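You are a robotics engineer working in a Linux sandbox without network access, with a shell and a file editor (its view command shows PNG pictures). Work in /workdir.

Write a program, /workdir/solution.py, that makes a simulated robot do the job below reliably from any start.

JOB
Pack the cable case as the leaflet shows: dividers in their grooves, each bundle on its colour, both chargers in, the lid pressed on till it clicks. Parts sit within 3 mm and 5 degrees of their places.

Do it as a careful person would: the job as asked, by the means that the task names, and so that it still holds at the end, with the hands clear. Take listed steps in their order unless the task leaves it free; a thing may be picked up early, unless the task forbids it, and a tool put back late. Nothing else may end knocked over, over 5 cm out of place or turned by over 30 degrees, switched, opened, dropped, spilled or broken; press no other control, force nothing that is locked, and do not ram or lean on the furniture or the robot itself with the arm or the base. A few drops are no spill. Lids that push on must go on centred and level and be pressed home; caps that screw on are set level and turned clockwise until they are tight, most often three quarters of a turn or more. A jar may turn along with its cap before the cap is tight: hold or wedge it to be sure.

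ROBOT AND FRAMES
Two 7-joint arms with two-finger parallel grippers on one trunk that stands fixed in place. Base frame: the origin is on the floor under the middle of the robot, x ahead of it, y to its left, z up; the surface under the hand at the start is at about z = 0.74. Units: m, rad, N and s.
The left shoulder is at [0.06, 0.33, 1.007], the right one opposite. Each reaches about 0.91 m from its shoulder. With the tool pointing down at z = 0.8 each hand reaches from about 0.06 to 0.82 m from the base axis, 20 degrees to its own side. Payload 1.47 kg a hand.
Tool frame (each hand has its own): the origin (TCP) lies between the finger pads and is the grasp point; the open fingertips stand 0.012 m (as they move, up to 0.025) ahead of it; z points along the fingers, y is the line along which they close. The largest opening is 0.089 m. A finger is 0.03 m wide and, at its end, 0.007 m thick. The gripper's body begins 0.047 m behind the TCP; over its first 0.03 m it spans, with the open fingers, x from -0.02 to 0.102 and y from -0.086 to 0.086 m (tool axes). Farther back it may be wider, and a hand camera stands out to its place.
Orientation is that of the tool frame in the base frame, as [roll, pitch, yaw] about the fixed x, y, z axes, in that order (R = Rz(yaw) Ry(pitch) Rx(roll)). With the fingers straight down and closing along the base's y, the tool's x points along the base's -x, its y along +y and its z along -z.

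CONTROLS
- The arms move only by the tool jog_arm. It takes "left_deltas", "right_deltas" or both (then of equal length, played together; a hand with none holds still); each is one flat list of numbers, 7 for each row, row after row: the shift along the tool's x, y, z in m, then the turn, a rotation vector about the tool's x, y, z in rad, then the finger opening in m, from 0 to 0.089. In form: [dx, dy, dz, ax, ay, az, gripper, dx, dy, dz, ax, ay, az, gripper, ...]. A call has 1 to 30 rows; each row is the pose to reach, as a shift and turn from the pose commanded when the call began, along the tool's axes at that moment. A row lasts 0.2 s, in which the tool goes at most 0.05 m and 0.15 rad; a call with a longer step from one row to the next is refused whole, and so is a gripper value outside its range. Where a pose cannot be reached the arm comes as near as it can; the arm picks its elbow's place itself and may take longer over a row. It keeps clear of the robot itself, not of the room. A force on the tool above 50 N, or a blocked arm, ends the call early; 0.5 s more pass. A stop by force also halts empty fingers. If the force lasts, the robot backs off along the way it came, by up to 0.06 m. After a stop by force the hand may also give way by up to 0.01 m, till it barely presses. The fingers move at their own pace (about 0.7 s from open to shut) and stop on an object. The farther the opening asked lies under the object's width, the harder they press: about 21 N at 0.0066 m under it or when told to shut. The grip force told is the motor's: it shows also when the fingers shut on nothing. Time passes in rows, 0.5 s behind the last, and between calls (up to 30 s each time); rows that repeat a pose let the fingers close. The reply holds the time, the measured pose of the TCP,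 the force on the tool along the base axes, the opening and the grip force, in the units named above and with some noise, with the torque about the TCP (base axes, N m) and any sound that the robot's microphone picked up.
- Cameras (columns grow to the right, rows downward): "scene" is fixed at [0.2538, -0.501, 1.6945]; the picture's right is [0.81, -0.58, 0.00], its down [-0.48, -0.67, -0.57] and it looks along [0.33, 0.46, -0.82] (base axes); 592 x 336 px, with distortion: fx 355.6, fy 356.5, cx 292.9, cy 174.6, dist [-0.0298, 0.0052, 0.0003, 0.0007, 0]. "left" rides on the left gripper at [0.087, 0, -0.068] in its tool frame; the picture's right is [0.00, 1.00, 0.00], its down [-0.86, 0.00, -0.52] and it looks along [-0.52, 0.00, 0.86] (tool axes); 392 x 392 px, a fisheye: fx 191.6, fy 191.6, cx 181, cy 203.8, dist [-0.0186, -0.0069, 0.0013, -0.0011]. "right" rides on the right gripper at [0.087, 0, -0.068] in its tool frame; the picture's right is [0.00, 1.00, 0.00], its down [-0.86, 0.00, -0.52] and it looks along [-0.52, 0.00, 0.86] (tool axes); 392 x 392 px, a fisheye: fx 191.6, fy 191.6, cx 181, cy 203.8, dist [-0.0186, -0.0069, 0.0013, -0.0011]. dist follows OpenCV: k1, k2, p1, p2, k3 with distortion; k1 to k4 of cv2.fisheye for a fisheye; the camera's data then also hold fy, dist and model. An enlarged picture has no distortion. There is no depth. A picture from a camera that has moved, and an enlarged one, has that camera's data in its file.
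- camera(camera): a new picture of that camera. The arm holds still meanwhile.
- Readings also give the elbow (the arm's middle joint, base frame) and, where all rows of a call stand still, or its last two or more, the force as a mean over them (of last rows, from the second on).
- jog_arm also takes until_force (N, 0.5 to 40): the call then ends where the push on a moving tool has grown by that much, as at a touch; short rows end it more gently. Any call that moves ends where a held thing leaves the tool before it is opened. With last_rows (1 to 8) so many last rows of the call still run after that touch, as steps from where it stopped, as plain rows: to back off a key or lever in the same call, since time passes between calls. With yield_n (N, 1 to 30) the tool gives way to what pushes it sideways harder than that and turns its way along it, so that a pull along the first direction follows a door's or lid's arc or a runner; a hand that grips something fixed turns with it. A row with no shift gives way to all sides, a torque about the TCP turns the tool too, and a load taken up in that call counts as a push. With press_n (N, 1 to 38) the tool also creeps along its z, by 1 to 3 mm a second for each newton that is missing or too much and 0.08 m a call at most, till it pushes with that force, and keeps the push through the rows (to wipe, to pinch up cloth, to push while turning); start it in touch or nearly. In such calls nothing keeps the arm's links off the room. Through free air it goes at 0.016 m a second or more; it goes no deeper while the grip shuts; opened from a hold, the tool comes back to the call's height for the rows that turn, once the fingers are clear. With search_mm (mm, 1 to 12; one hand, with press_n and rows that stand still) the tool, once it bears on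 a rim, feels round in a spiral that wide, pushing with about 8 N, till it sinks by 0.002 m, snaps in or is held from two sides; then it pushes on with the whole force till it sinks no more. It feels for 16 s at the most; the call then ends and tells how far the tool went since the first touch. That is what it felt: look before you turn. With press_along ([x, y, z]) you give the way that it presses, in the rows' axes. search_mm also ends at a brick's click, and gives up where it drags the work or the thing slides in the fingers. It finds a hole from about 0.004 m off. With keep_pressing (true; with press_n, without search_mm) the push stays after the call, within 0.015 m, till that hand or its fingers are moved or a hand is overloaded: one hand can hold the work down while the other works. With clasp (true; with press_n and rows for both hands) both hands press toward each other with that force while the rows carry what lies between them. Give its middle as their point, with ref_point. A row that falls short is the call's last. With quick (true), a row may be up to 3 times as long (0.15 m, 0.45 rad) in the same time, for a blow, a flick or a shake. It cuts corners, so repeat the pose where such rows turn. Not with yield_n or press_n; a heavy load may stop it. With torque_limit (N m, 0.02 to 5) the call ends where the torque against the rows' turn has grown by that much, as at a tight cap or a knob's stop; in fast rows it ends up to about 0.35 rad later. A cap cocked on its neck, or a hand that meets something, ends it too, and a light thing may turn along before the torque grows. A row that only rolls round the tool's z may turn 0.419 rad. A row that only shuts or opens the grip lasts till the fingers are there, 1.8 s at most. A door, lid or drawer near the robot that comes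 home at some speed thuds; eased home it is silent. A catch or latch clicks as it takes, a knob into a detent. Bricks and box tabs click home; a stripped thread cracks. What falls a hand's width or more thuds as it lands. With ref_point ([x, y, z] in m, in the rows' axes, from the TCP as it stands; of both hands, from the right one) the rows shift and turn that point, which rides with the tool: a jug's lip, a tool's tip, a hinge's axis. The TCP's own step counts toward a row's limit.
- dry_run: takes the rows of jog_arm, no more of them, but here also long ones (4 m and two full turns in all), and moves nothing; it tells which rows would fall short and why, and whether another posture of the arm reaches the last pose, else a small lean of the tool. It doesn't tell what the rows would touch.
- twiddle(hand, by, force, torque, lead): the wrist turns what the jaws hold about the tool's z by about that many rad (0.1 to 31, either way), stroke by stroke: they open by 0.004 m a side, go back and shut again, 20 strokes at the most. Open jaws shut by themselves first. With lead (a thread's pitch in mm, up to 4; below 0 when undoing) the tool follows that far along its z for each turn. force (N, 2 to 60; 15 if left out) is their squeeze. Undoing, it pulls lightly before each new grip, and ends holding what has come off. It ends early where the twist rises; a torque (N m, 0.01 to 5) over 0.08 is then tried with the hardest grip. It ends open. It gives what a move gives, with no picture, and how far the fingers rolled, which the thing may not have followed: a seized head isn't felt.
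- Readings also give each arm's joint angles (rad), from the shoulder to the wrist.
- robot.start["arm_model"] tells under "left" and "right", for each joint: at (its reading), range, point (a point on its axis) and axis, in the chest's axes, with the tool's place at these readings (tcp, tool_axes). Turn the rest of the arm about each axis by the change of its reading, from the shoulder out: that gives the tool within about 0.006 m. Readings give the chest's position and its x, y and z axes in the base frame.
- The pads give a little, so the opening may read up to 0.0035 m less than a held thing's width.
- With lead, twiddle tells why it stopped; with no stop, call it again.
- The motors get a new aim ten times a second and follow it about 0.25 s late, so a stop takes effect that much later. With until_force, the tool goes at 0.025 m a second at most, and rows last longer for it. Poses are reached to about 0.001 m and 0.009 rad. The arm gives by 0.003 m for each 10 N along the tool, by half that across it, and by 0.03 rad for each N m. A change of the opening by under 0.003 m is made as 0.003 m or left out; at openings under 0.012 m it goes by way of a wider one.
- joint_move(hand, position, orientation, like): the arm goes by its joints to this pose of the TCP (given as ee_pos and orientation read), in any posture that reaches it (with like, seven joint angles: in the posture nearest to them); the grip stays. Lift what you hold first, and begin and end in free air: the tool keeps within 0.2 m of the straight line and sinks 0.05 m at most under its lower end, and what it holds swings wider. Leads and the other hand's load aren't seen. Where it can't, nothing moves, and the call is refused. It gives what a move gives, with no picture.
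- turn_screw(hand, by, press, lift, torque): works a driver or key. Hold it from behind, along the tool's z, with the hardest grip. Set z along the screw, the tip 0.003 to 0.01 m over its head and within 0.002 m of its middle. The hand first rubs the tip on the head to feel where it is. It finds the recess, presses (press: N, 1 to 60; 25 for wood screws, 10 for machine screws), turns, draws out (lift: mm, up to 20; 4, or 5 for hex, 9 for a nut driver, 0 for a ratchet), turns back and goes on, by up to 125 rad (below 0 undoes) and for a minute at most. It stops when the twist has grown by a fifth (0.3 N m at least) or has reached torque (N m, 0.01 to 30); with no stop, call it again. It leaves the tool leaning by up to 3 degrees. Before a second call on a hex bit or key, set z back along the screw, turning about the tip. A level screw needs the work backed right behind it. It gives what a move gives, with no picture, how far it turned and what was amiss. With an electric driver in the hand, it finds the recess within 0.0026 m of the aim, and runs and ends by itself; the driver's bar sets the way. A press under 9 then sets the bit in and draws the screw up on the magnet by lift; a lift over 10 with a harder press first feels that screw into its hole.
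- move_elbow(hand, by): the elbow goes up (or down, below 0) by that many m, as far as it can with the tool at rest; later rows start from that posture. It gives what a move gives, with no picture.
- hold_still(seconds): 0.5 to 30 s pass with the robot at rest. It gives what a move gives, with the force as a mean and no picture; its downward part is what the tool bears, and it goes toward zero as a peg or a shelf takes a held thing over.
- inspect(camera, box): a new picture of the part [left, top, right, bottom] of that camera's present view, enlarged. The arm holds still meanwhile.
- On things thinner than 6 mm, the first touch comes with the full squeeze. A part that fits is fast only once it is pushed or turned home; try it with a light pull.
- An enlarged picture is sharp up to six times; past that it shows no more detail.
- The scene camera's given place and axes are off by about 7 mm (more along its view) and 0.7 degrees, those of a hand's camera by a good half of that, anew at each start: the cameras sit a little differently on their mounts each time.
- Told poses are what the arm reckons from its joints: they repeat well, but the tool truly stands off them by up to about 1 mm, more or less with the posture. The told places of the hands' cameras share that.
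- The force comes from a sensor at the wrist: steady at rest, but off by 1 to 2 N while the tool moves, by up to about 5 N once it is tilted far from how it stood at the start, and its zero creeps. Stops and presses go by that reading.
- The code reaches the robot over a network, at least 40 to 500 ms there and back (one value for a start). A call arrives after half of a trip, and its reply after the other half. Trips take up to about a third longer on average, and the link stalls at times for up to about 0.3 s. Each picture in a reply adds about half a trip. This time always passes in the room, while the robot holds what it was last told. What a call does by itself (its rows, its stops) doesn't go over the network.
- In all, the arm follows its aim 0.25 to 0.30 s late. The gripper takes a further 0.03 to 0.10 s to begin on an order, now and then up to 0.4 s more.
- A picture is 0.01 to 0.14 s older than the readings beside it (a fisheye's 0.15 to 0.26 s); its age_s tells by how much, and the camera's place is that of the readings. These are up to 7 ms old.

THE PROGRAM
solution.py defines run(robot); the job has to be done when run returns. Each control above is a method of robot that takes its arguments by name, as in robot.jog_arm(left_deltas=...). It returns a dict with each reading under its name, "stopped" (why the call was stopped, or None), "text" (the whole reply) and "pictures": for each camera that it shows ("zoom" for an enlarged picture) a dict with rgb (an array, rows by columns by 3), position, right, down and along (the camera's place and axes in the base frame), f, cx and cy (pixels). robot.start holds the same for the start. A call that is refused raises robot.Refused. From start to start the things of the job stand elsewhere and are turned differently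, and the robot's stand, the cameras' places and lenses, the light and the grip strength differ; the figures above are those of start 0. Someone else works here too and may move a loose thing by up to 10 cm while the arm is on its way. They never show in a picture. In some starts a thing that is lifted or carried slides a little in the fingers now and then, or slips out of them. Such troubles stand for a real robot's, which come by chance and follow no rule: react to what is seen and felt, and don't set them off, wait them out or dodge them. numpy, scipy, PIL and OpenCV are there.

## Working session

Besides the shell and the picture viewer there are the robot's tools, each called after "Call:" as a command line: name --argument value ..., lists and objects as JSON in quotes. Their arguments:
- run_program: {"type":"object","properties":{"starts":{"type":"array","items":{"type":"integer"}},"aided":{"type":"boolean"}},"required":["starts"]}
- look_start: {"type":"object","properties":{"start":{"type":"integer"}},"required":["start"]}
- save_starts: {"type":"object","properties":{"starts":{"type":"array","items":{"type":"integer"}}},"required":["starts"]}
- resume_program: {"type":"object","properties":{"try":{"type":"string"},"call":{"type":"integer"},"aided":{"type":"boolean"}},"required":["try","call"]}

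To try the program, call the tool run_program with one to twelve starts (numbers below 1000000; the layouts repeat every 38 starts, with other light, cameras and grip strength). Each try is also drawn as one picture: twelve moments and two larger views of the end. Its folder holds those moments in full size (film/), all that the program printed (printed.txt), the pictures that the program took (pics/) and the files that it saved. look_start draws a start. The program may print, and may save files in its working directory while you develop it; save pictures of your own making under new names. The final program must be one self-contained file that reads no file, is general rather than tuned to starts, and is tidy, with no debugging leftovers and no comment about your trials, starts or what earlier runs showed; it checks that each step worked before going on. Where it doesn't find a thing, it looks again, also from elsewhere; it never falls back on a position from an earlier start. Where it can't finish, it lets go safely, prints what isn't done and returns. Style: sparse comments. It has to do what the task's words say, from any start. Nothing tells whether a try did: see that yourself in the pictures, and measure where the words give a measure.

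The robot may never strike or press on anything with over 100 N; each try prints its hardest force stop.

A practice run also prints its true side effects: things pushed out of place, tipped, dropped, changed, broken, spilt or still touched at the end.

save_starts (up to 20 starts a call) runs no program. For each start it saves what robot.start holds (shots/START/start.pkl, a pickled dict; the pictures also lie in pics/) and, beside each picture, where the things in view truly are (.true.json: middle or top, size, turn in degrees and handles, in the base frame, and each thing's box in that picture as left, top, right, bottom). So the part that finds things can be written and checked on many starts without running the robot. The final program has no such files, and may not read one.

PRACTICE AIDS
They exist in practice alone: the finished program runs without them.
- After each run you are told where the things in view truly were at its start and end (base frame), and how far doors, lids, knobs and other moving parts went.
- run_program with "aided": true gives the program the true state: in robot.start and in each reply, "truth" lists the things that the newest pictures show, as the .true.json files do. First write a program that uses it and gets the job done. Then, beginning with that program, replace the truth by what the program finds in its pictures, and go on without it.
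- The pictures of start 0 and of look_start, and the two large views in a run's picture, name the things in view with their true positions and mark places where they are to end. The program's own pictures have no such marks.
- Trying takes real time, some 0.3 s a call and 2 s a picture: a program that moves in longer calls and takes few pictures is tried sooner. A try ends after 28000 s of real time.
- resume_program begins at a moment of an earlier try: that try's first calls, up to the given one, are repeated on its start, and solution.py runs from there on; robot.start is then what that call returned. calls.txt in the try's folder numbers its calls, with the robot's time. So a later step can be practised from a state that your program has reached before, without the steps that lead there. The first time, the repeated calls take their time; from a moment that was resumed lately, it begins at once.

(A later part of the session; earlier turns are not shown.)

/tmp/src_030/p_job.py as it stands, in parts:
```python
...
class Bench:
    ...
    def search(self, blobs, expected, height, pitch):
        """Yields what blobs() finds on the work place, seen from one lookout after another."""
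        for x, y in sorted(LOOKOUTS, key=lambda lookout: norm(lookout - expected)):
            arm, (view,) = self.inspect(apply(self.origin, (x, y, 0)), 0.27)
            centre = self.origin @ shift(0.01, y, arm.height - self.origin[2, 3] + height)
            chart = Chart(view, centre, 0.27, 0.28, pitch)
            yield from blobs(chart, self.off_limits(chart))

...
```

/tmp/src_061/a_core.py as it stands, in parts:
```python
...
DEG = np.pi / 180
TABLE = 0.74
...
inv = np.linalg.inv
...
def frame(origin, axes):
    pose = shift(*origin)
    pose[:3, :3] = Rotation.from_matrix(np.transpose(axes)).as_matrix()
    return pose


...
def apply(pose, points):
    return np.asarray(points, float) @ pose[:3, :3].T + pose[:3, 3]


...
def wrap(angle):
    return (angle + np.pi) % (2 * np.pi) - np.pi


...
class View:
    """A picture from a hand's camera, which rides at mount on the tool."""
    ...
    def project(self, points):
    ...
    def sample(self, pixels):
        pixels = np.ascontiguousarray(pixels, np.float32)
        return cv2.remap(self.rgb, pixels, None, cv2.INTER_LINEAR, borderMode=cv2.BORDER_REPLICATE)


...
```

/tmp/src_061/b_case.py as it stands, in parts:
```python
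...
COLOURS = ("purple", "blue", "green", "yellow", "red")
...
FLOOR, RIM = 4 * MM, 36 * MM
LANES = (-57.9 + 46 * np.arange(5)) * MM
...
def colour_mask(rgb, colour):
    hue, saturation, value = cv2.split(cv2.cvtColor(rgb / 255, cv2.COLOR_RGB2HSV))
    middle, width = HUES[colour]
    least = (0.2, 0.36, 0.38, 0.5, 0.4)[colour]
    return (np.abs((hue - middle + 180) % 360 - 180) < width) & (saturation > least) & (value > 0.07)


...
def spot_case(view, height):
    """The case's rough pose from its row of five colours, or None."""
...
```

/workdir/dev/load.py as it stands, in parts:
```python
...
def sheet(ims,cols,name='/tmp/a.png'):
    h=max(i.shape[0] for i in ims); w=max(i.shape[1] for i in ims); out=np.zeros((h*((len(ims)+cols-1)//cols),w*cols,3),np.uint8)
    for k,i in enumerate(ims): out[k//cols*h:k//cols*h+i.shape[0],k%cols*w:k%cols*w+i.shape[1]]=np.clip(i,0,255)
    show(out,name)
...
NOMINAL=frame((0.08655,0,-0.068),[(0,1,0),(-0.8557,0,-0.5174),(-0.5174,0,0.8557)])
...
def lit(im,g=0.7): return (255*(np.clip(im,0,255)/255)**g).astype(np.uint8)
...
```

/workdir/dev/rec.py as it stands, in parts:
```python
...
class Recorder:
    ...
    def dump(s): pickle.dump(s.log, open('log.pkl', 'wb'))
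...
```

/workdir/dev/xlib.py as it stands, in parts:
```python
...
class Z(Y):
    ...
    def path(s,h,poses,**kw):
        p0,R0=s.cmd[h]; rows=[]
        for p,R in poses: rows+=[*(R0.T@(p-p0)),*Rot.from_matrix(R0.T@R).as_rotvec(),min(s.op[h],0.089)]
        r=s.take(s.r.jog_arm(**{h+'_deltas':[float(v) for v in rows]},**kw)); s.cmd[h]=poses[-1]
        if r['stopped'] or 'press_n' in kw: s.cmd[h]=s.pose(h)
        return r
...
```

```bash
cd /workdir; cat > /tmp/h1.py <<'EOF'
exec(open('/workdir/dev/load.py').read())
ims=[]
for f in ['460_left','509_left','000_left','000_right']:
    im=np.array(Image.open(f'runs/061_start129/pics/{f}.png').convert('RGB')).astype(np.float32)
    b=cv2.GaussianBlur(im,(0,0),0.7)
    h,s,v=cv2.split(cv2.cvtColor(b/255,cv2.COLOR_RGB2HSV))
    m=(h>240)&(h<345)&(s>0.15)&(v>0.07)
    print(f,m.sum(),np.percentile(h[m],[5,25,50,75,95]),np.percentile(s[m],[5,50,95]),np.percentile(v[m],[5,50,95]), 'mask',colour_mask(b,0).sum())
    o=im.copy(); o[colour_mask(b,0)]=(0,255,255)
    ims+= [cv2.resize(lit(im),None,fx=1.2,fy=1.2),cv2.resize(lit(o),None,fx=1.2,fy=1.2)]
sheet(ims,4)
EOF
python3 /tmp/h1.py; grep -n "camera\|inspect" runs/061_start129/calls.txt | sed -n '150,175p' | cut -c1-150
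```

```text
460_left 1134 [301.62 306.57 309.92 315.12 331.61] [0.2  0.3  0.44] [0.11 0.24 0.35] mask 34
509_left 1133 [301.67 306.2  309.77 315.48 332.03] [0.19 0.3  0.45] [0.09 0.22 0.33] mask 11
000_left 681 [300.93 307.01 311.42 318.79 335.98] [0.2  0.33 0.4 ] [0.11 0.16 0.22] mask 25
000_right 373 [262.07 268.04 272.54 276.01 295.57] [0.16 0.27 0.37] [0.15 0.22 0.27] mask 290
696:696 1019.2 s camera
699:699 1022.3 s camera
704:704 1030.0 s camera
709:709 1037.0 s inspect
713:713 1040.6 s inspect
717:717 1046.4 s camera
724:724 1055.4 s camera
727:727 1058.7 s camera
730:730 1062.2 s camera
733:733 1065.0 s camera
736:736 1068.2 s camera
739:739 1071.1 s camera
744:744 1077.1 s camera
747:747 1079.6 s camera
750:750 1082.8 s camera
755:755 1090.4 s camera
760:760 1097.3 s inspect
763:763 1101.3 s inspect
766:766 1104.4 s camera
773:773 1113.3 s camera
776:776 1116.4 s camera
779:779 1120.0 s camera
782:782 1123.0 s camera
785:785 1125.9 s camera
790:790 1132.5 s camera
793:793 1136.0 s camera
```

View /tmp/a.png

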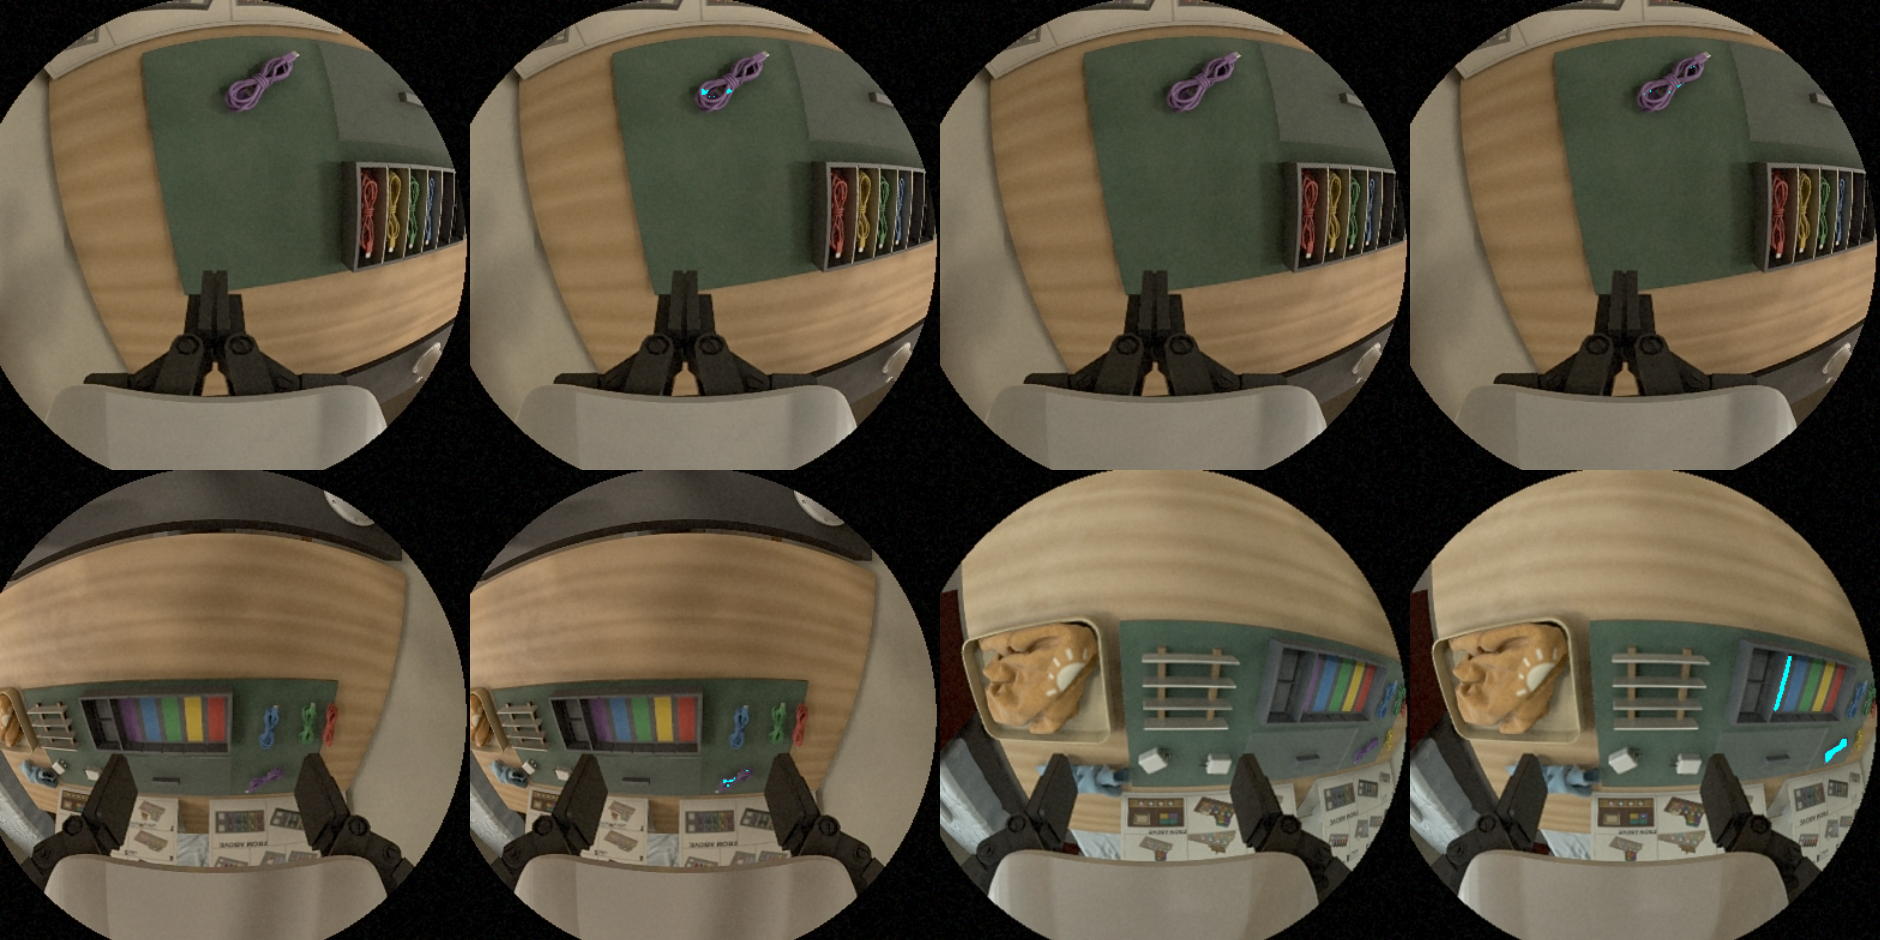

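```bash
cd /workdir; cat src/m_arm.py | sed -n 1,242p
```

```text
# The arms.

SCATTER = np.array([0.7 * MM] * 3 + [0.0055] * 3)
JOINT_EASE = np.array([1, 1, 0.06, 1, 1, 1, 1])
HAND_HULL = np.vstack([
    corners((-0.015, -0.035, 0.0), (0.015, 0.035, 0.02)),
    corners((-0.02, -0.086, -0.077), (0.04, 0.086, -0.047)),
    corners((0.04, -0.035, -0.09), (0.11, 0.035, -0.047)),
    corners((-0.06, -0.06, -0.27), (0.06, 0.06, -0.15)),
])


def eased(rows):
    """The parts of a way that sets out and ends gently, at no more than 1 / rows a row."""
    even = np.linspace(0, 1, int(1.35 * rows) + 2)[1:]
    return even - 0.3 * np.sin(2 * np.pi * even) / (2 * np.pi)


class Arm:
    def __init__(self, robot, side, has_room):
        self.robot, self.side, self.has_room = robot, side, has_room
        start, model = robot.start, robot.start["arm_model"][side]
        chest = frame(start["chest position"], start["chest axes"])
        self.model_angles, self.limits = np.array(model["at"]), np.array(model["range"])
        self.model_points = apply(chest, model["point"])
        self.model_axes = np.array([chest[:3, :3] @ axis / norm(axis) for axis in model["axis"]])
        self.model_tool = chest @ frame(model["tcp"], model["tool_axes"])
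        self.shoulder, self.wrist = self.model_points[0], apply(inv(self.model_tool), self.model_points[4])
        self.take_in(start)
        self.aim, self.gap = self.tool, min(self.opening, 0.089)
        self.picture = start["pictures"][side]
        camera = frame(self.picture["position"], [self.picture[axis] for axis in ("right", "down", "along")])
        self.mount = self.told_mount = inv(self.tool) @ camera
        self.height = TABLE + 8 * MM
        self.home = shift(self.shoulder[0] + 0.27, self.shoulder[1], TABLE + 0.24) @ hand(0)
        self.other_home = place_of(self.home)[:2] * (1, -1)

    def take_in(self, reply):
        self.reply = reply
        self.tool = shift(*reply[self.side + "_ee_pos"])
        self.tool[:3, :3] = Rotation.from_euler("xyz", reply[self.side + "_orientation"]).as_matrix()
        self.opening, self.squeeze = reply[self.side + "_opening"], reply[self.side + "_grip_force"]
        self.angles, self.support = np.array(reply[self.side + "_joint angles"]), reply[self.side + "_force"][2]

    def bearing(self, pose):
        x, y, _ = place_of(pose) - self.shoulder
        return np.arctan2(y, x)

    def links(self, angles):
        """The tool's pose at these joint angles, a point on each joint's axis and the axes."""
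        moved, points, axes = np.eye(4), [], []
        for point, axis, angle in zip(self.model_points, self.model_axes, angles - self.model_angles):
            points.append(apply(moved, point))
            axes.append(moved[:3, :3] @ axis)
            moved = moved @ shift(*point) @ turn(*axis * angle) @ shift(*-point)
        return moved @ self.model_tool, np.array(points), np.array(axes)

    def is_clear(self, angles):
        tool, points, axes = self.links(angles)
        hull = np.vstack([apply(tool, HAND_HULL), points[3] + np.outer((-0.135, 0.135), axes[3])])
        return self.has_room(hull) and norm(hull[:, :2] - self.other_home, axis=1).min() > 0.11

    def posture(self, pose):
        """Joint angles, with the elbow up, that reach a pose with room to spare, or None."""
        sense, bearing = np.sign(self.model_axes[0, 2]), self.bearing(pose)
        twist = wrap(heading(pose) - bearing)
        angles = np.array([sense * bearing, 0.5, 0, 1.6, 0, 1.0, -sense * twist])
        for leeway in np.geomspace(1e-4, 5e-3, 25):
            tool, points, axes = self.links(angles)
            spin = cv2.Rodrigues(pose[:3, :3] @ tool[:3, :3].T)[0][:, 0]
            error = np.r_[place_of(pose) - place_of(tool), 0.3 * spin]
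            if norm(error) < leeway:
                angles[6] = wrap(angles[6])
                roomy = ((angles > self.limits[:, 0] + 0.08) & (angles < self.limits[:, 1] - 0.08)).all()
                return angles if roomy and 0.55 < angles[3] < 3.0 and self.is_clear(angles) else None
            slopes = np.r_[np.cross(axes, place_of(tool) - points).T, 0.3 * axes.T] * JOINT_EASE
            change = JOINT_EASE * np.linalg.solve(slopes.T @ slopes + 1e-4 * np.eye(7), slopes.T @ error)
            angles += change / max(1, np.abs(change).max() / 0.4)
        return None

    def reaches(self, *poses, spare=0.0):
        """Whether the arm can come down to each of the poses from its travelling height."""
        for pose in poses:
            pose = shift(spare * np.cos(self.bearing(pose)), spare * np.sin(self.bearing(pose))) @ pose
            low = self.posture(pose)
            high = None if low is None else self.posture(aloft(pose))
            if high is None or max(np.abs(high - low)[[0, 1, 3, 5]].max(), abs((high - low)[[4, 6]].sum())) > 1.0:
                return False
        return True

    def jog(self, poses, **options):
        rows = [np.r_[change_of(inv(self.aim) @ pose), self.gap] for pose in poses]
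        self.take_in(self.robot.jog_arm(**{self.side + "_deltas": np.ravel(rows).tolist()}, **options))

    def follow(self, poses, **options):
        """Plays poses as rows. Returns whether the arm got through; one that ends off its aim rises clear."""
        for first in range(0, len(poses), 21):
            part = poses[first:first + 21]
            self.jog(part, **options)
            if self.reply["stopped"]:
                line = [between(a, b, k / 8) for a, b in zip([self.aim, *part], part) for k in range(9)]
                self.aim = min(line, key=lambda pose: distance(pose, self.tool))
                if "row's line" not in self.reply["stopped"]:
                    self.settle()
                return False
            self.aim = part[-1]
            if not options and distance(self.aim, self.tool) > 6 * MM:
                self.jog([raised(self.aim, height) for height in (0.015, 0.03, 0.045)])
                self.settle()
                return False
        return True

    def settle(self):
        """Comes to rest after a stop, and goes on from where the tool is."""
        self.take_in({**self.robot.hold_still(seconds=1), "stopped": self.reply["stopped"], "text": self.reply["text"]})
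        self.aim = self.tool

    def play(self, poses):
        """Plays poses in free air and comes to rest."""
        if not self.follow([*poses, poses[-1]]):
            raise Setback(f"the {self.side} arm {self.reply['stopped'] or 'fell short'}")
        error = change_of(inv(self.aim) @ self.tool)
        self.aim = self.aim @ step(error - np.clip(error, -SCATTER, SCATTER))

    def move(self, *goals, pace=0.04):
        poses = [self.aim]
        for goal in goals:
            start, turning = poses[-1], norm(change_of(inv(poses[-1]) @ goal)[3:])
            poses += [between(start, goal, part) for part in eased(max(distance(start, goal) / pace, turning / 0.13))]
        self.play(poses[1:])

    def glide(self, goal):
        """Goes across, turning about the upright, so that what the hand holds stays level."""
        def wrist(pose):
            return (apply(pose, self.wrist) - self.shoulder)[:2]

        if (angles := self.posture(goal)) is None:
            raise Setback(f"the {self.side} arm has no way there")
        headings = np.unwrap([heading(self.links(part)[0]) for part in np.linspace(self.angles, angles, 16)])
        twist = headings[-1] - headings[0]
        start, end, poses = self.aim, twisted(goal, -twist), []
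        reaches = norm(wrist(start)), norm(wrist(goal))
        turning = abs(twist) + norm(change_of(inv(start) @ end)[3:])
        for part in eased(max(distance(start, goal) / 0.025, turning / 0.12)):
            pose = twisted(between(start, end, part), part * twist)
            reach = norm(wrist(pose))
            excess = 1 - np.clip(reach, min(*reaches, 0.25), max(*reaches, 0.58)) / reach
            poses.append(shift(*-excess * wrist(pose)) @ pose)
        self.play(poses)

    def swing(self, goal):
        """Goes by the joints to a pose in free air, with the elbow up."""
        if (angles := self.posture(goal)) is None:
            raise Setback(f"the {self.side} arm has no way there")
        orientation = Rotation.from_matrix(goal[:3, :3]).as_euler("xyz")
        try:
            self.take_in(self.robot.joint_move(hand=self.side, position=place_of(goal).tolist(),
                                               orientation=orientation.tolist(), like=angles.tolist()))
        except self.robot.Refused:
            return self.glide(goal)
        self.aim = goal
        if self.reply["stopped"] or distance(goal, self.tool) > 4 * MM:
            self.settle()
            raise Setback(f"the {self.side} arm {self.reply['stopped'] or 'fell short'}")

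    def is_near(self, goal):
        return norm((goal - self.aim)[:2, 3]) < 0.02 and norm(change_of(inv(self.aim) @ goal)[3:]) < 0.2

    def carry(self, goal):
        """Takes what the hand holds just high enough to clear the case, across and down."""
        if not self.is_near(goal):
            if self.aim[2, 3] < CARRY - 2 * MM:
                self.move(aloft(self.aim, CARRY), pace=0.02)
            self.glide(aloft(goal, CARRY))
        self.move(goal, pace=0.02)

    def travel(self, goal):
        """Goes up to a safe height, across and down; where the way is not clear it leads through half reach."""
        def drawn_in(pose):
            return shift(*self.shoulder[:2], CRUISE + 0.05) @ turn(z=self.bearing(pose)) @ shift(0.48) @ hand(0)

        if self.is_near(goal):
            return self.move(goal)
        if self.aim[2, 3] < CRUISE - 0.005:
            self.move(aloft(self.aim))
        if (angles := self.posture(aloft(goal))) is not None:
            way = np.linspace(self.angles, angles, 12)[1:-1]
            if not all(self.is_clear(part) and self.links(part)[0][2, 3] > CRUISE - 0.025 for part in way):
                self.swing(drawn_in(self.aim))
                self.swing(drawn_in(goal))
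        self.swing(aloft(goal))
        return self.move(goal)

    def feel(self, goal, force=3.0, pace=1.2 * MM):
        """Goes slowly towards a goal. Returns whether it got there without touching."""
        turning = norm(change_of(inv(self.aim) @ goal)[3:])
        count = int(max(distance(goal, self.aim), 0.07 * turning) / pace) + 1
        free = self.follow([between(self.aim, goal, (k + 1) / count) for k in range(count)], until_force=force)
        if "left the tool" in (self.reply["stopped"] or ""):
            raise Setback("it slipped out of the fingers")
        return free

    def drag(self, goal, force):
        """Bears down on what is under the fingertips and takes it along."""
        self.follow([self.aim] * 4, press_n=force)
        start, goal = self.tool, raised(goal, self.tool[2, 3] - goal[2, 3])
        self.aim = start
        self.follow([between(start, goal, min(k / 8, 1)) for k in range(1, 10)], press_n=force)
        self.aim = self.tool

    def heard_click(self):
        return any(sound in self.reply["text"] for sound in ("snap", "click"))

    def grip(self, gap):
        self.gap = gap
        self.follow([self.aim])

    def rise(self, height, pace=0.015):
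        self.move(raised(self.aim, height), pace=pace)

    def view(self, picture):
        return View(picture, self.tool, self.opening, self.mount)

    def look(self, point=None, radius=0.0):
        """A picture from the hand; with a point, an enlarged one of the ball round it."""
        if point is not None:
            wide = self.view(self.picture)
            middle = wide.project(point)
            half = max(radius / wide.pixel_size(point), 32)
            size = wide.rgb.shape[1::-1]
            box = np.r_[np.maximum(middle - half, 0), np.minimum(middle + half, size)].round().astype(int)
            if half < 130 and (box[2:] - box[:2]).min() > 30:
                return self.view(self.robot.inspect(camera=self.side, box=box.tolist())["pictures"]["zoom"])
        return self.view(self.robot.camera(camera=self.side)["pictures"][self.side])

    def vantage(self, point, away, lean):
        """The tool's pose from which the camera has a point in the free middle of its picture."""
        facing = hand(self.bearing(shift(*point)), lean)
        camera = facing @ self.mount
        return shift(*point - away * camera[:3, :3] @ (0, -0.33, 0.94) - place_of(camera)) @ facing
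```

```bash
cd /workdir; cat src/c_divider.py; sed -n 250,288p src/q_pack.py; nproc; cat /tmp/chk.py
```

```text
# A divider. Its origin is the middle of its lower edge; x runs along it.

DIVIDER_END, DIVIDER_TOP = 66.5 * MM, 31 * MM
DIVIDER = corners((-DIVIDER_END - 0.2 * MM, -1.7 * MM, 0), (DIVIDER_END + 0.2 * MM, 1.7 * MM, DIVIDER_TOP))
# Seen as a plate, its origin is its middle and z stands on its face. UPRIGHTS lead from there to either edge.
PLATE = corners(*np.outer((-1, 1), (DIVIDER_END + 0.2 * MM, DIVIDER_TOP / 2, 1.7 * MM)))
UPRIGHTS = [turn(x=way * np.pi / 2) @ shift(z=-DIVIDER_TOP / 2) for way in (1, -1)]


def plate_outline(view, pose):
    return silhouette(view, pose, PLATE, BLUISH, 2 * MM)


def divider_outline(view, pose):
    return silhouette(view, pose, DIVIDER, BLUISH, 1.3 * MM)


def strips(chart, blob):
    """Yields the poses of the divider-sized rectangles that a patch fills."""
    every = round(2 * MM / chart.pitch)
    x, y = np.mgrid[-44:45, -44:45] * every * chart.pitch
    image, masks = np.float32(blob[::every, ::every]), {}
    for yaw in np.arange(0, 180, 3) * DEG:
        along, across = np.abs(x * np.cos(yaw) + y * np.sin(yaw)), np.abs(y * np.cos(yaw) - x * np.sin(yaw))
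        inside, around = ((along < 0.064 + band) & (across < 0.014 + band) for band in (0, 0.008))
        masks[yaw] = (1.6 * inside - 0.6 * around) / inside.sum()
    for _ in range(3):
        scores = {yaw: cv2.filter2D(image, -1, mask, borderType=cv2.BORDER_CONSTANT) for yaw, mask in masks.items()}
        yaw, score = max(scores.items(), key=lambda item: item[1].max())
        if score.max() < 0.55:
            return
        middle = chart.points[::every, ::every][score > score.max() - 0.01].mean(0)
        yield (pose := level(middle, yaw_of(chart.pose) + yaw))
        image[chart.within(pose, 0.05, 0.016)[::every, ::every]] *= 0.4


def divider_blobs(chart, ignore):
    """The boxes round the long white patches of a chart; patches that run together are told apart."""
    white = whiteness(chart.rgb) * (chart.seen & ~ignore)
    bright = cv2.dilate(white, np.ones((round(36 * MM / chart.pitch) | 1,) * 2))
    ridge = white - cv2.morphologyEx(white, cv2.MORPH_OPEN, np.ones((round(50 * MM / chart.pitch) | 1,) * 2))
    for blob in chart.blobs((white > 0.62 * bright) & (ridge > 0.5 * chart.view.rgb.mean()), 200e-6):
        pose, length, width = chart.box(blob)
        if 108 * MM < length < 160 * MM and width < min(38 * MM, 1.7 * blob.sum() * chart.pitch**2 / length):
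            yield pose, length, width
        elif chart.clean(blob, 0, 18 * MM).sum() * chart.pitch**2 > 2200e-6:
            yield from ((pose, 2 * DIVIDER_END, DIVIDER_TOP) for pose in strips(chart, blob))


def is_wall(pose, cross_walls, leeway):
    """Whether a long thing at a pose in the case's frame is one of its walls."""
    (along_x, x), (along_y, y) = pose[:2, ::3]
    if abs(along_x) > 0.996:
        return abs(x) < 0.02 and np.abs(y - cross_walls).min() < leeway
    return abs(along_y) > 0.996 and abs(abs(x) - 0.065) < leeway and abs(y) < 0.11


def standing_dividers(chart, blobs):
    """The poses of the standing dividers among the blobs of a chart drawn at the height of their tops."""
    for pose, length, width in blobs:
        if 122 * MM < length < 150 * MM and width < 22 * MM:
            away = -np.sign(apply(inv(pose), chart.view.eye)[1])
            yield pose @ shift(0, away * max(width / 2 - 2.5 * MM, 0), -DIVIDER_TOP)


def upright_of(divider):
    """The one of the UPRIGHTS that leads to this divider's pose from a plate that faces up."""
    return UPRIGHTS[int(divider[2, 1] < 0)]


def measure_divider(views, box, ignore):
    """The pose of a divider that stands or lies anyhow, from two views across a box near it, or None."""
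    ends = []
    for view in views:
        chart = Chart(view, box, 0.11, 0.08, 0.8 * MM)
        blobs = (blob for blob in divider_blobs(chart, ignore(chart)) if abs(blob[0][:3, 0] @ box[:3, 0]) > 0.95)
        if (blob := min(blobs, key=lambda blob: distance(blob[0], box), default=None)) is None:
            return None
        ends.append(apply(blob[0], np.outer((-0.5, 0.5), (blob[1], 0, 0))))
    if np.diff(ends[0], axis=0)[0] @ np.diff(ends[1], axis=0)[0] < 0:
        ends[1] = ends[1][::-1]
    first, last = (crossing(views, points)[0] for points in zip(*ends))
    middle = sighting(first, last) @ shift(norm(last - first) / 2)
    guesses = [middle @ turn(x=roll * DEG) for roll in (0, 25, -25, 50, -50, 90)]
    guesses += [raised(middle @ turn(x=roll * DEG), -0.012) for roll in (70, 90, 110)]
    spread, reaches = (4 * MM, 4 * MM, 4 * MM, 0.25, 0.06, 0.06), np.array([5, 4, 3, 2, 1.5, 1, 0.8]) * MM
    plate, _, share = max((fit(views, guess, plate_outline, spread, reaches) for guess in guesses), key=lambda r: r[2])
    if abs(np.sin(roll_of(plate))) < 0.15:
        plate = plate @ turn(x=-roll_of(plate))
    return min((plate @ upright for upright in UPRIGHTS), key=tilt_of) if share > 0.5 else None


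def sight_divider(view, pose, reach):
    """A standing divider's pose from its top, seen from just above, or None."""
    chart = Chart(view, pose @ shift(z=DIVIDER_TOP), DIVIDER_END - reach, reach, 0.25 * MM)
    white = whiteness(chart.rgb) * chart.seen
    ridge = white - cv2.morphologyEx(white, cv2.MORPH_OPEN, np.ones((1, 41)))
    rows = (ridge.max(1) > 0.25 * view.rgb.mean()) & (chart.x[:, 0] > 0.015)
    if rows.sum() < 60:
        return None
    weights = np.clip(ridge / ridge.max(1, keepdims=True).clip(1) - 0.4, 0, 0.2)[rows]
    slope, side, _, _ = theilslopes((weights * chart.y[rows]).sum(1) / weights.sum(1), chart.x[rows, 0], method="joint")
    return slide_to_end(view, pose @ level((0, side, 0), slope), reach) if abs(slope) < 0.15 else None


def slide_to_end(view, pose, reach):
    """A divider's pose, shifted along it to where its end at +x is seen, or None."""
    chart = Chart(view, pose @ shift(DIVIDER_END - 5 * MM, 0, DIVIDER_TOP), reach + 5 * MM, 0.9 * MM, 0.1 * MM)
    profile = gaussian_filter1d(whiteness(chart.rgb).mean(1), 2)
    fall = np.argmax(profile < 0.72 * np.minimum(profile[:30].mean(), np.roll(profile, 25)))
    if fall < 30:
        return None
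    end = fall - 10 + np.argmin(np.gradient(profile)[fall - 10:fall + 10])
    return pose @ shift(chart.x[end, 0] - 5 * MM)
                arm, _ = self.poke(pinches(seat @ spot, (0,), (20, 30)), 4, beyond=0.6 * MM)
            elif norm(middle) > leeway or abs(yaw) > 3.8 * DEG:
                spot = shift(loop[0] - 0.007, np.clip(loop[1], -3 * MM, 3 * MM), 0.023)
                arm, _ = self.poke(pinches(seat @ spot, (0, np.pi), (0, 8)), 3, gap=0.01)
                home = self.case @ seat @ turn(z=-yaw) @ shift(*-middle) @ inv(self.case @ seat)
                arm.drag(home @ arm.aim, 4)
            else:
                return
            arm.rise(0.035)
        raise Setback("the bundle does not stay on its place")

    def seat_charger(self, pocket):
        seat = shift(0, BAY, FLOOR) @ HALF_TURNS[pocket] @ shift(-0.0393)
        if self.setbacks:
            self.find_case(self.nearest(place_of(self.case))[0])
        if not (self.setbacks and self.centre_charger(seat)):
            self.lower_charger(self.take_charger(seat))
            if not self.is_seated(raised(seat, CHARGER_TOP)):
                raise Setback("the charger is not down in its pocket")
        self.known = [apply(seat, CHARGER + 3 * MM * np.sign(CHARGER))]

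    def examine_charger(self, centre):
        return measure_charger(self.stereo(centre, 0.06), centre, self.off_limits)

    def centre_charger(self, seat):
        """Drags a charger that lies at its pocket onto its place. Returns whether one is down there."""
        for _ in range(5):
            if (charger := self.examine_charger(apply(self.case @ seat, (0, 0, 0.016)))) is None:
                break
            error = inv(self.case @ seat) @ charger
            middle, yaw = apply(error, (0, 0, CHARGER_TOP / 2)) * (1, 1, 0), yaw_of(error)
            if norm(middle) > 0.025 or abs(yaw) > 50 * DEG or error[2, 3] > 0.012:
                return False
            if norm(middle) < 1.8 * MM and abs(yaw) < 3 * DEG and tilt_of(error) < 5 * DEG:
                break
            top = apply(error, (0, 0, CHARGER_TOP)) - np.clip(middle, -6 * MM, 6 * MM)
            arm, _ = self.poke(pinches(seat @ shift(*top), (0, np.pi), (0, 8)), 4, gap=0.012)
            home = self.case @ seat @ turn(z=-yaw) @ shift(*-middle) @ inv(self.case @ seat)
            arm.drag(home @ arm.aim, 6)
2
import numpy as np,sys
def check(name, case, div, bun, cha):
    """mm positions; case yaw from the line through the dividers, bundles and chargers"""
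    G=-35.1+46*np.arange(4); Ln=-57.9+46*np.arange(5)
    div=np.array(sorted(div,key=lambda p:p[1]),float); cha=np.array(sorted(cha),float); bun=np.array(bun[::-1],float)
    A=np.array([(0,0)]*2+[(0,g) for g in G]+[(-31,-116.3),(31,-116.3)]); B=np.vstack([case,case,div,cha])
    a=A-A.mean(0); b=B-B.mean(0); t=np.arctan2((a[:,0]*b[:,1]-a[:,1]*b[:,0]).sum(),(a*b).sum()); R=np.array([[np.cos(t),-np.sin(t)],[np.sin(t),np.cos(t)]])
    o=np.mean(B[:6]-A[:6]@R.T,0); f=lambda P:(P-o)@R
    e=f(bun[:,:2])-np.c_[0*Ln,Ln]; c=f(cha)-A[6:]; d=f(div)-A[2:6]
    print(name,'yaw %.1f'%np.degrees(t),'bundles',' '.join('(%.1f,%.1f,%.0f°)'%(*x,y-np.degrees(t)) for x,y in zip(e,bun[:,2])),'| worst bundle %.1f charger %.1f divider %.1f'%tuple(np.linalg.norm(v,axis=1).max() for v in (e,c,d)))
```

```bash
cd /workdir; cat > /tmp/h2.py <<'EOF'
exec(open('/workdir/dev/load.py').read())
import re
dirs={}
for d in glob.glob('shots/*')+sorted(glob.glob('runs/*_start*')):
    m=re.search(r'(\d+)$',d)
    if m and os.path.exists(d+'/pics/000_left.png'): dirs[int(m.group(1))]=d
print(len(dirs))
def picture(d,n):
    j=json.load(open(f'{d}/pics/{n}.json')); j['rgb']=np.array(Image.open(f'{d}/pics/{n}.png').convert('RGB')); return j
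def mkview(j):
    cam=frame(j['position'],[j[a] for a in('right','down','along')]); return View(j,cam@inv(NOMINAL),0.089,NOMINAL)
rows=[]
for s in sorted(dirs):
    d=dirs[s]; P={h:picture(d,'000_'+h) for h in('left','right')}; V={h:mkview(P[h]) for h in P}
    for h in P:
        v=V[h]; case=spot_case(v,TABLE+0.008)
        c=v.centre; r=int(c[1]+0.78*v.focal[0]); body=v.rgb[r-8:r+8,int(c[0])-50:int(c[0])+50].reshape(-1,3).mean(0)
        cols=np.full((5,3),np.nan)
        if case is not None:
            for k,y in enumerate(LANES):
                p=apply(case,[(x,y+e,FLOOR) for x in np.linspace(-0.025,0.025,9) for e in(-0.003,0,0.003)])
                cols[k]=np.median(v.sample(v.project(p)[None])[0],0)
        rows.append((s,h,body,cols,v.rgb.shape,v.centre,v.focal))
pickle.dump(rows,open('/tmp/cast.pkl','wb'))
def hsv(c): return cv2.cvtColor(np.float32(c)[None]/255,cv2.COLOR_RGB2HSV)[0]
for s,h,body,cols,sh,c,f in sorted(rows,key=lambda r:r[2][0]/r[2][2])[::6]:
    print(s,h,sh[:2],c,f[0],body.round(),(body/body[1])[[0,2]],'hue',hsv(cols)[:,0].round(),'sat',hsv(cols)[:,1])
EOF
time python3 /tmp/h2.py
```

```text
85
115 left (392, 392) [180.5 203.3] 191.6 [84. 93. 89.] [0.9  0.96] hue [256. 212. 138.  56.   5.] sat [0.44 0.66 0.56 0.68 0.65]
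4 left (392, 392) [180.5 203.3] 191.6 [ 96. 101.  97.] [0.96 0.96] hue [263. 213. 136.  52.   4.] sat [0.41 0.6  0.51 0.68 0.65]
6 left (392, 392) [180.5 203.3] 191.6 [91. 96. 89.] [0.95 0.93] hue [270. 210. 129.  50.   6.] sat [0.4  0.58 0.49 0.7  0.68]
35 right (392, 392) [180.5 203.3] 191.6 [84. 85. 80.] [0.99 0.94] hue [259. 211. 135.  52.   5.] sat [0.37 0.64 0.53 0.68 0.65]
11 right (392, 392) [180.5 203.3] 191.6 [67. 68. 63.] [0.97 0.91] hue [262. 210. 132.  53.   7.] sat [0.37 0.64 0.54 0.7  0.67]
39 left (392, 392) [180.5 203.3] 191.6 [91. 90. 85.] [1.01 0.94] hue [269. 213. 134.  50.   4.] sat [0.42 0.59 0.49 0.68 0.65]
41 left (392, 392) [180.5 203.3] 191.6 [88. 90. 82.] [0.98 0.91] hue [265. 211. 131.  50.   6.] sat [0.4  0.59 0.51 0.72 0.7 ]
113 right (392, 392) [180.5 203.3] 191.6 [84. 81. 76.] [1.03 0.94] hue [271. 212. 131.  49.   4.] sat [0.38 0.59 0.5  0.69 0.67]
132 right (392, 392) [180.5 203.3] 191.6 [92. 91. 84.] [1.02 0.92] hue [267. 212. 129.  49.   6.] sat [0.42 0.61 0.5  0.72 0.69]
30 right (392, 392) [180.5 203.3] 191.6 [81. 80. 73.] [1.02 0.92] hue [250. 211. 128.  49.   6.] sat [0.17 0.6  0.49 0.71 0.68]
10 right (392, 392) [180.5 203.3] 191.6 [77. 76. 69.] [1.02 0.9 ] hue [265. 210. 131.  52.   6.] sat [0.38 0.62 0.52 0.7  0.66]
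21 right (392, 392) [180.5 203.3] 191.6 [66. 65. 59.] [1.01 0.9 ] hue [268. 210. 133.  52.   5.] sat [0.43 0.63 0.53 0.71 0.68]
5 left (392, 392) [180.5 203.3] 191.6 [85. 84. 75.] [1.01 0.89] hue [277. 211. 125.  48.   7.] sat [0.42 0.58 0.49 0.75 0.74]
14 left (392, 392) [180.5 203.3] 191.6 [78. 78. 68.] [1.   0.87] hue [274. 207. 128.  50.   7.] sat [0.4  0.58 0.5  0.72 0.69]
43 right (392, 392) [180.5 203.3] 191.6 [74. 73. 64.] [1.01 0.88] hue [264. 210. 134.  54.   4.] sat [0.41 0.63 0.54 0.69 0.66]
38 left (392, 392) [180.5 203.3] 191.6 [106. 102.  91.] [1.04 0.9 ] hue [283. 212. 122.  45.   6.] sat [0.38 0.53 0.44 0.74 0.7 ]
128 right (392, 392) [180.5 203.3] 191.6 [65. 63. 56.] [1.03 0.88] hue [268. 210. 129.  51.   7.] sat [0.39 0.63 0.54 0.74 0.71]
125 right (392, 392) [180.5 203.3] 191.6 [119. 116. 101.] [1.02 0.87] hue [273. 211. 126.  48.   7.] sat [0.4  0.59 0.5  0.75 0.73]
121 left (392, 392) [180.5 203.3] 191.6 [100.  99.  84.] [1.01 0.85] hue [278. 208. 123.  50.   8.] sat [0.36 0.54 0.49 0.74 0.72]
118 left (392, 392) [180.5 203.3] 191.6 [75. 73. 62.] [1.03 0.86] hue [282. 211. 123.  47.   8.] sat [0.4  0.57 0.49 0.77 0.75]
101 right (392, 392) [180.5 203.3] 191.6 [71. 67. 59.] [1.06 0.87] hue [273. 212. 129.  49.   5.] sat [0.44 0.61 0.51 0.75 0.73]
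133 right (392, 392) [180.5 203.3] 191.6 [65. 60. 53.] [1.09 0.89] hue [268. 212. 133.  51.   5.] sat [0.42 0.64 0.53 0.71 0.67]
18 right (392, 392) [180.5 203.3] 191.6 [59. 56. 48.] [1.05 0.85] hue [269. 211. 130.  51.   5.] sat [0.44 0.61 0.53 0.74 0.71]
111 right (392, 392) [180.5 203.3] 191.6 [87. 81. 70.] [1.07 0.85] hue [270. 210. 125.  48.   7.] sat [0.21 0.58 0.49 0.73 0.7 ]
116 right (392, 392) [180.5 203.3] 191.6 [116. 106.  92.] [1.1  0.87] hue [272. 210. 122.  46.   8.] sat [0.17 0.56 0.46 0.73 0.69]
33 right (392, 392) [180.5 203.3] 191.6 [91. 84. 71.] [1.09 0.85] hue [280. 210. 126.  48.   6.] sat [0.34 0.57 0.5  0.74 0.71]
107 right (392, 392) [180.5 203.3] 191.6 [86. 77. 66.] [1.11 0.85] hue [286. 213. 123.  45.   6.] sat [0.41 0.58 0.49 0.77 0.75]
27 right (392, 392) [180.5 203.3] 191.6 [94. 87. 71.] [1.08 0.81] hue [290. 206. 120.  48.   8.] sat [0.32 0.52 0.48 0.76 0.72]
66 right (392, 392) [180.5 203.3] 191.6 [74. 67. 52.] [1.1  0.77] hue [286. 207. 119.  47.   8.] sat [0.37 0.56 0.5  0.78 0.76]
real	1m44.680s
user	1m41.042s
sys	0m0.417s
```

```bash
cd /workdir; cat > /tmp/h3.py <<'EOF'
exec(open('/workdir/dev/load.py').read())
rows=pickle.load(open('/tmp/cast.pkl','rb'))
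def hsv(c): return cv2.cvtColor(np.float32(c)[None]/255,cv2.COLOR_RGB2HSV)[0]
rows=[r for r in rows if not np.isnan(r[3]).any()]
print(len(rows))
C=np.array([r[3] for r in rows]); H=np.array([hsv(c) for c in C]); H[:,4,0]=wrap(H[:,4,0]*DEG)/DEG
for k in range(5): print(COLOURS[k],'hue',np.percentile(H[:,k,0],[0,2,10,50,90,98,100]),'sat',np.percentile(H[:,k,1],[0,2,10,50,100]))
m=C[:,1:].mean(1); g=m/m[:,1:2]; print('mean ratio',np.percentile(g,[0,2,10,50,90,98,100],axis=0).T)
nom=np.median(g,0)
o=np.argsort(g[:,0]/g[:,2])
for i in list(o[:5])+list(o[-10:]): print(rows[i][:2],g[i]/nom,H[i,:,0].round(), 'after', hsv(C[i]*nom/g[i])[:,0].round(), (rows[i][2]/rows[i][2][1]))
H2=np.array([hsv(c*nom/gg) for c,gg in zip(C,g)]); H2[:,4,0]=wrap(H2[:,4,0]*DEG)/DEG
for k in range(5): print(COLOURS[k],'hue',np.percentile(H2[:,k,0],[0,2,10,50,90,98,100]),'sat',np.percentile(H2[:,k,1],[0,2,10,50,100]))
m=C.mean(1); g=m/m[:,1:2]; print('all five',np.median(g,0).round(3).tolist())
EOF
python3 /tmp/h3.py
```

```text
170
purple hue [246.55 258.28 260.89 271.64 282.63 289.14 309.47] sat [0.14 0.21 0.34 0.4  0.47]
blue hue [206.13 207.31 208.29 210.69 212.57 213.62 214.43] sat [0.49 0.52 0.55 0.59 0.66]
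green hue [110.57 118.51 122.04 128.59 135.   136.34 138.28] sat [0.43 0.45 0.47 0.5  0.56]
yellow hue [42.17 45.11 46.34 49.38 52.39 54.52 56.44] sat [0.63 0.67 0.68 0.72 0.81]
red hue [3.02 4.13 4.73 6.15 7.61 8.12 8.47] sat [0.59 0.64 0.65 0.7  0.79]
mean ratio [[0.92 0.94 0.97 1.02 1.07 1.1  1.17]
 [1.   1.   1.   1.   1.   1.   1.  ]
 [0.61 0.64 0.66 0.7  0.74 0.77 0.79]]
(103, 'left') [0.91 1.   1.11] [260. 213. 138.  55.   5.] after [278. 210. 127.  48.   7.] [0.92 1.   0.98]
(131, 'left') [0.94 1.   1.12] [260. 213. 136.  52.   4.] after [277. 209. 124.  48.   7.] [0.96 1.   0.96]
(115, 'left') [0.9  1.   1.07] [256. 212. 138.  56.   5.] after [272. 210. 129.  49.   6.] [0.9  1.   0.96]
(70, 'left') [0.93 1.   1.1 ] [261. 213. 136.  54.   5.] after [276. 210. 127.  49.   7.] [0.93 1.   0.96]
(131, 'right') [0.93 1.   1.09] [262. 213. 135.  52.   5.] after [276. 210. 126.  48.   7.] [0.99 1.   0.93]
(19, 'left') [1.07 1.   0.96] [284. 210. 122.  46.   7.] after [270. 211. 129.  51.   6.] [1.06 1.   0.87]
(112, 'right') [1.02 1.   0.91] [283. 207. 121.  49.   8.] after [271. 212. 129.  50.   7.] [1.05 1.   0.83]
(17, 'right') [1.05 1.   0.94] [285. 210. 121.  46.   7.] after [270. 212. 128.  49.   7.] [1.14 1.   0.85]
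(37, 'right') [1.05 1.   0.93] [279. 210. 127.  48.   6.] after [267. 213. 134.  52.   5.] [1.11 1.   0.86]
(112, 'left') [1.08 1.   0.95] [290. 210. 118.  46.   8.] after [272. 211. 127.  50.   7.] [1.07 1.   0.84]
(27, 'right') [1.04 1.   0.91] [290. 206. 120.  48.   8.] after [273. 211. 129.  50.   6.] [1.08 1.   0.81]
(19, 'right') [1.07 1.   0.93] [286. 210. 120.  47.   7.] after [270. 212. 129.  51.   6.] [1.15 1.   0.82]
(66, 'right') [1.04 1.   0.89] [286. 207. 119.  47.   8.] after [270. 212. 129.  50.   6.] [1.1  1.   0.77]
(31, 'left') [1.08 1.   0.91] [286. 209. 122.  47.   7.] after [268. 212. 132.  52.   6.] [1.01 1.   0.87]
(129, 'left') [1.14 1.   0.87] [309. 209. 111.  42.   8.] after [273. 213. 129.  50.   7.] [1.14 1.   0.8 ]
purple hue [250.79 260.31 266.49 271.61 276.46 278.3  280.7 ] sat [0.16 0.22 0.34 0.39 0.46]
blue hue [207.49 208.65 209.54 210.61 211.8  212.57 213.04] sat [0.48 0.55 0.56 0.59 0.65]
green hue [121.76 123.5  124.91 128.46 132.09 133.61 134.03] sat [0.44 0.47 0.48 0.5  0.54]
yellow hue [46.53 47.05 47.98 49.33 51.08 51.8  51.98] sat [0.67 0.68 0.7  0.73 0.77]
red hue [3.93 4.63 5.17 6.25 7.18 7.47 8.16] sat [0.63 0.65 0.66 0.7  0.76]
all five [1.056, 1.0, 0.802]
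```

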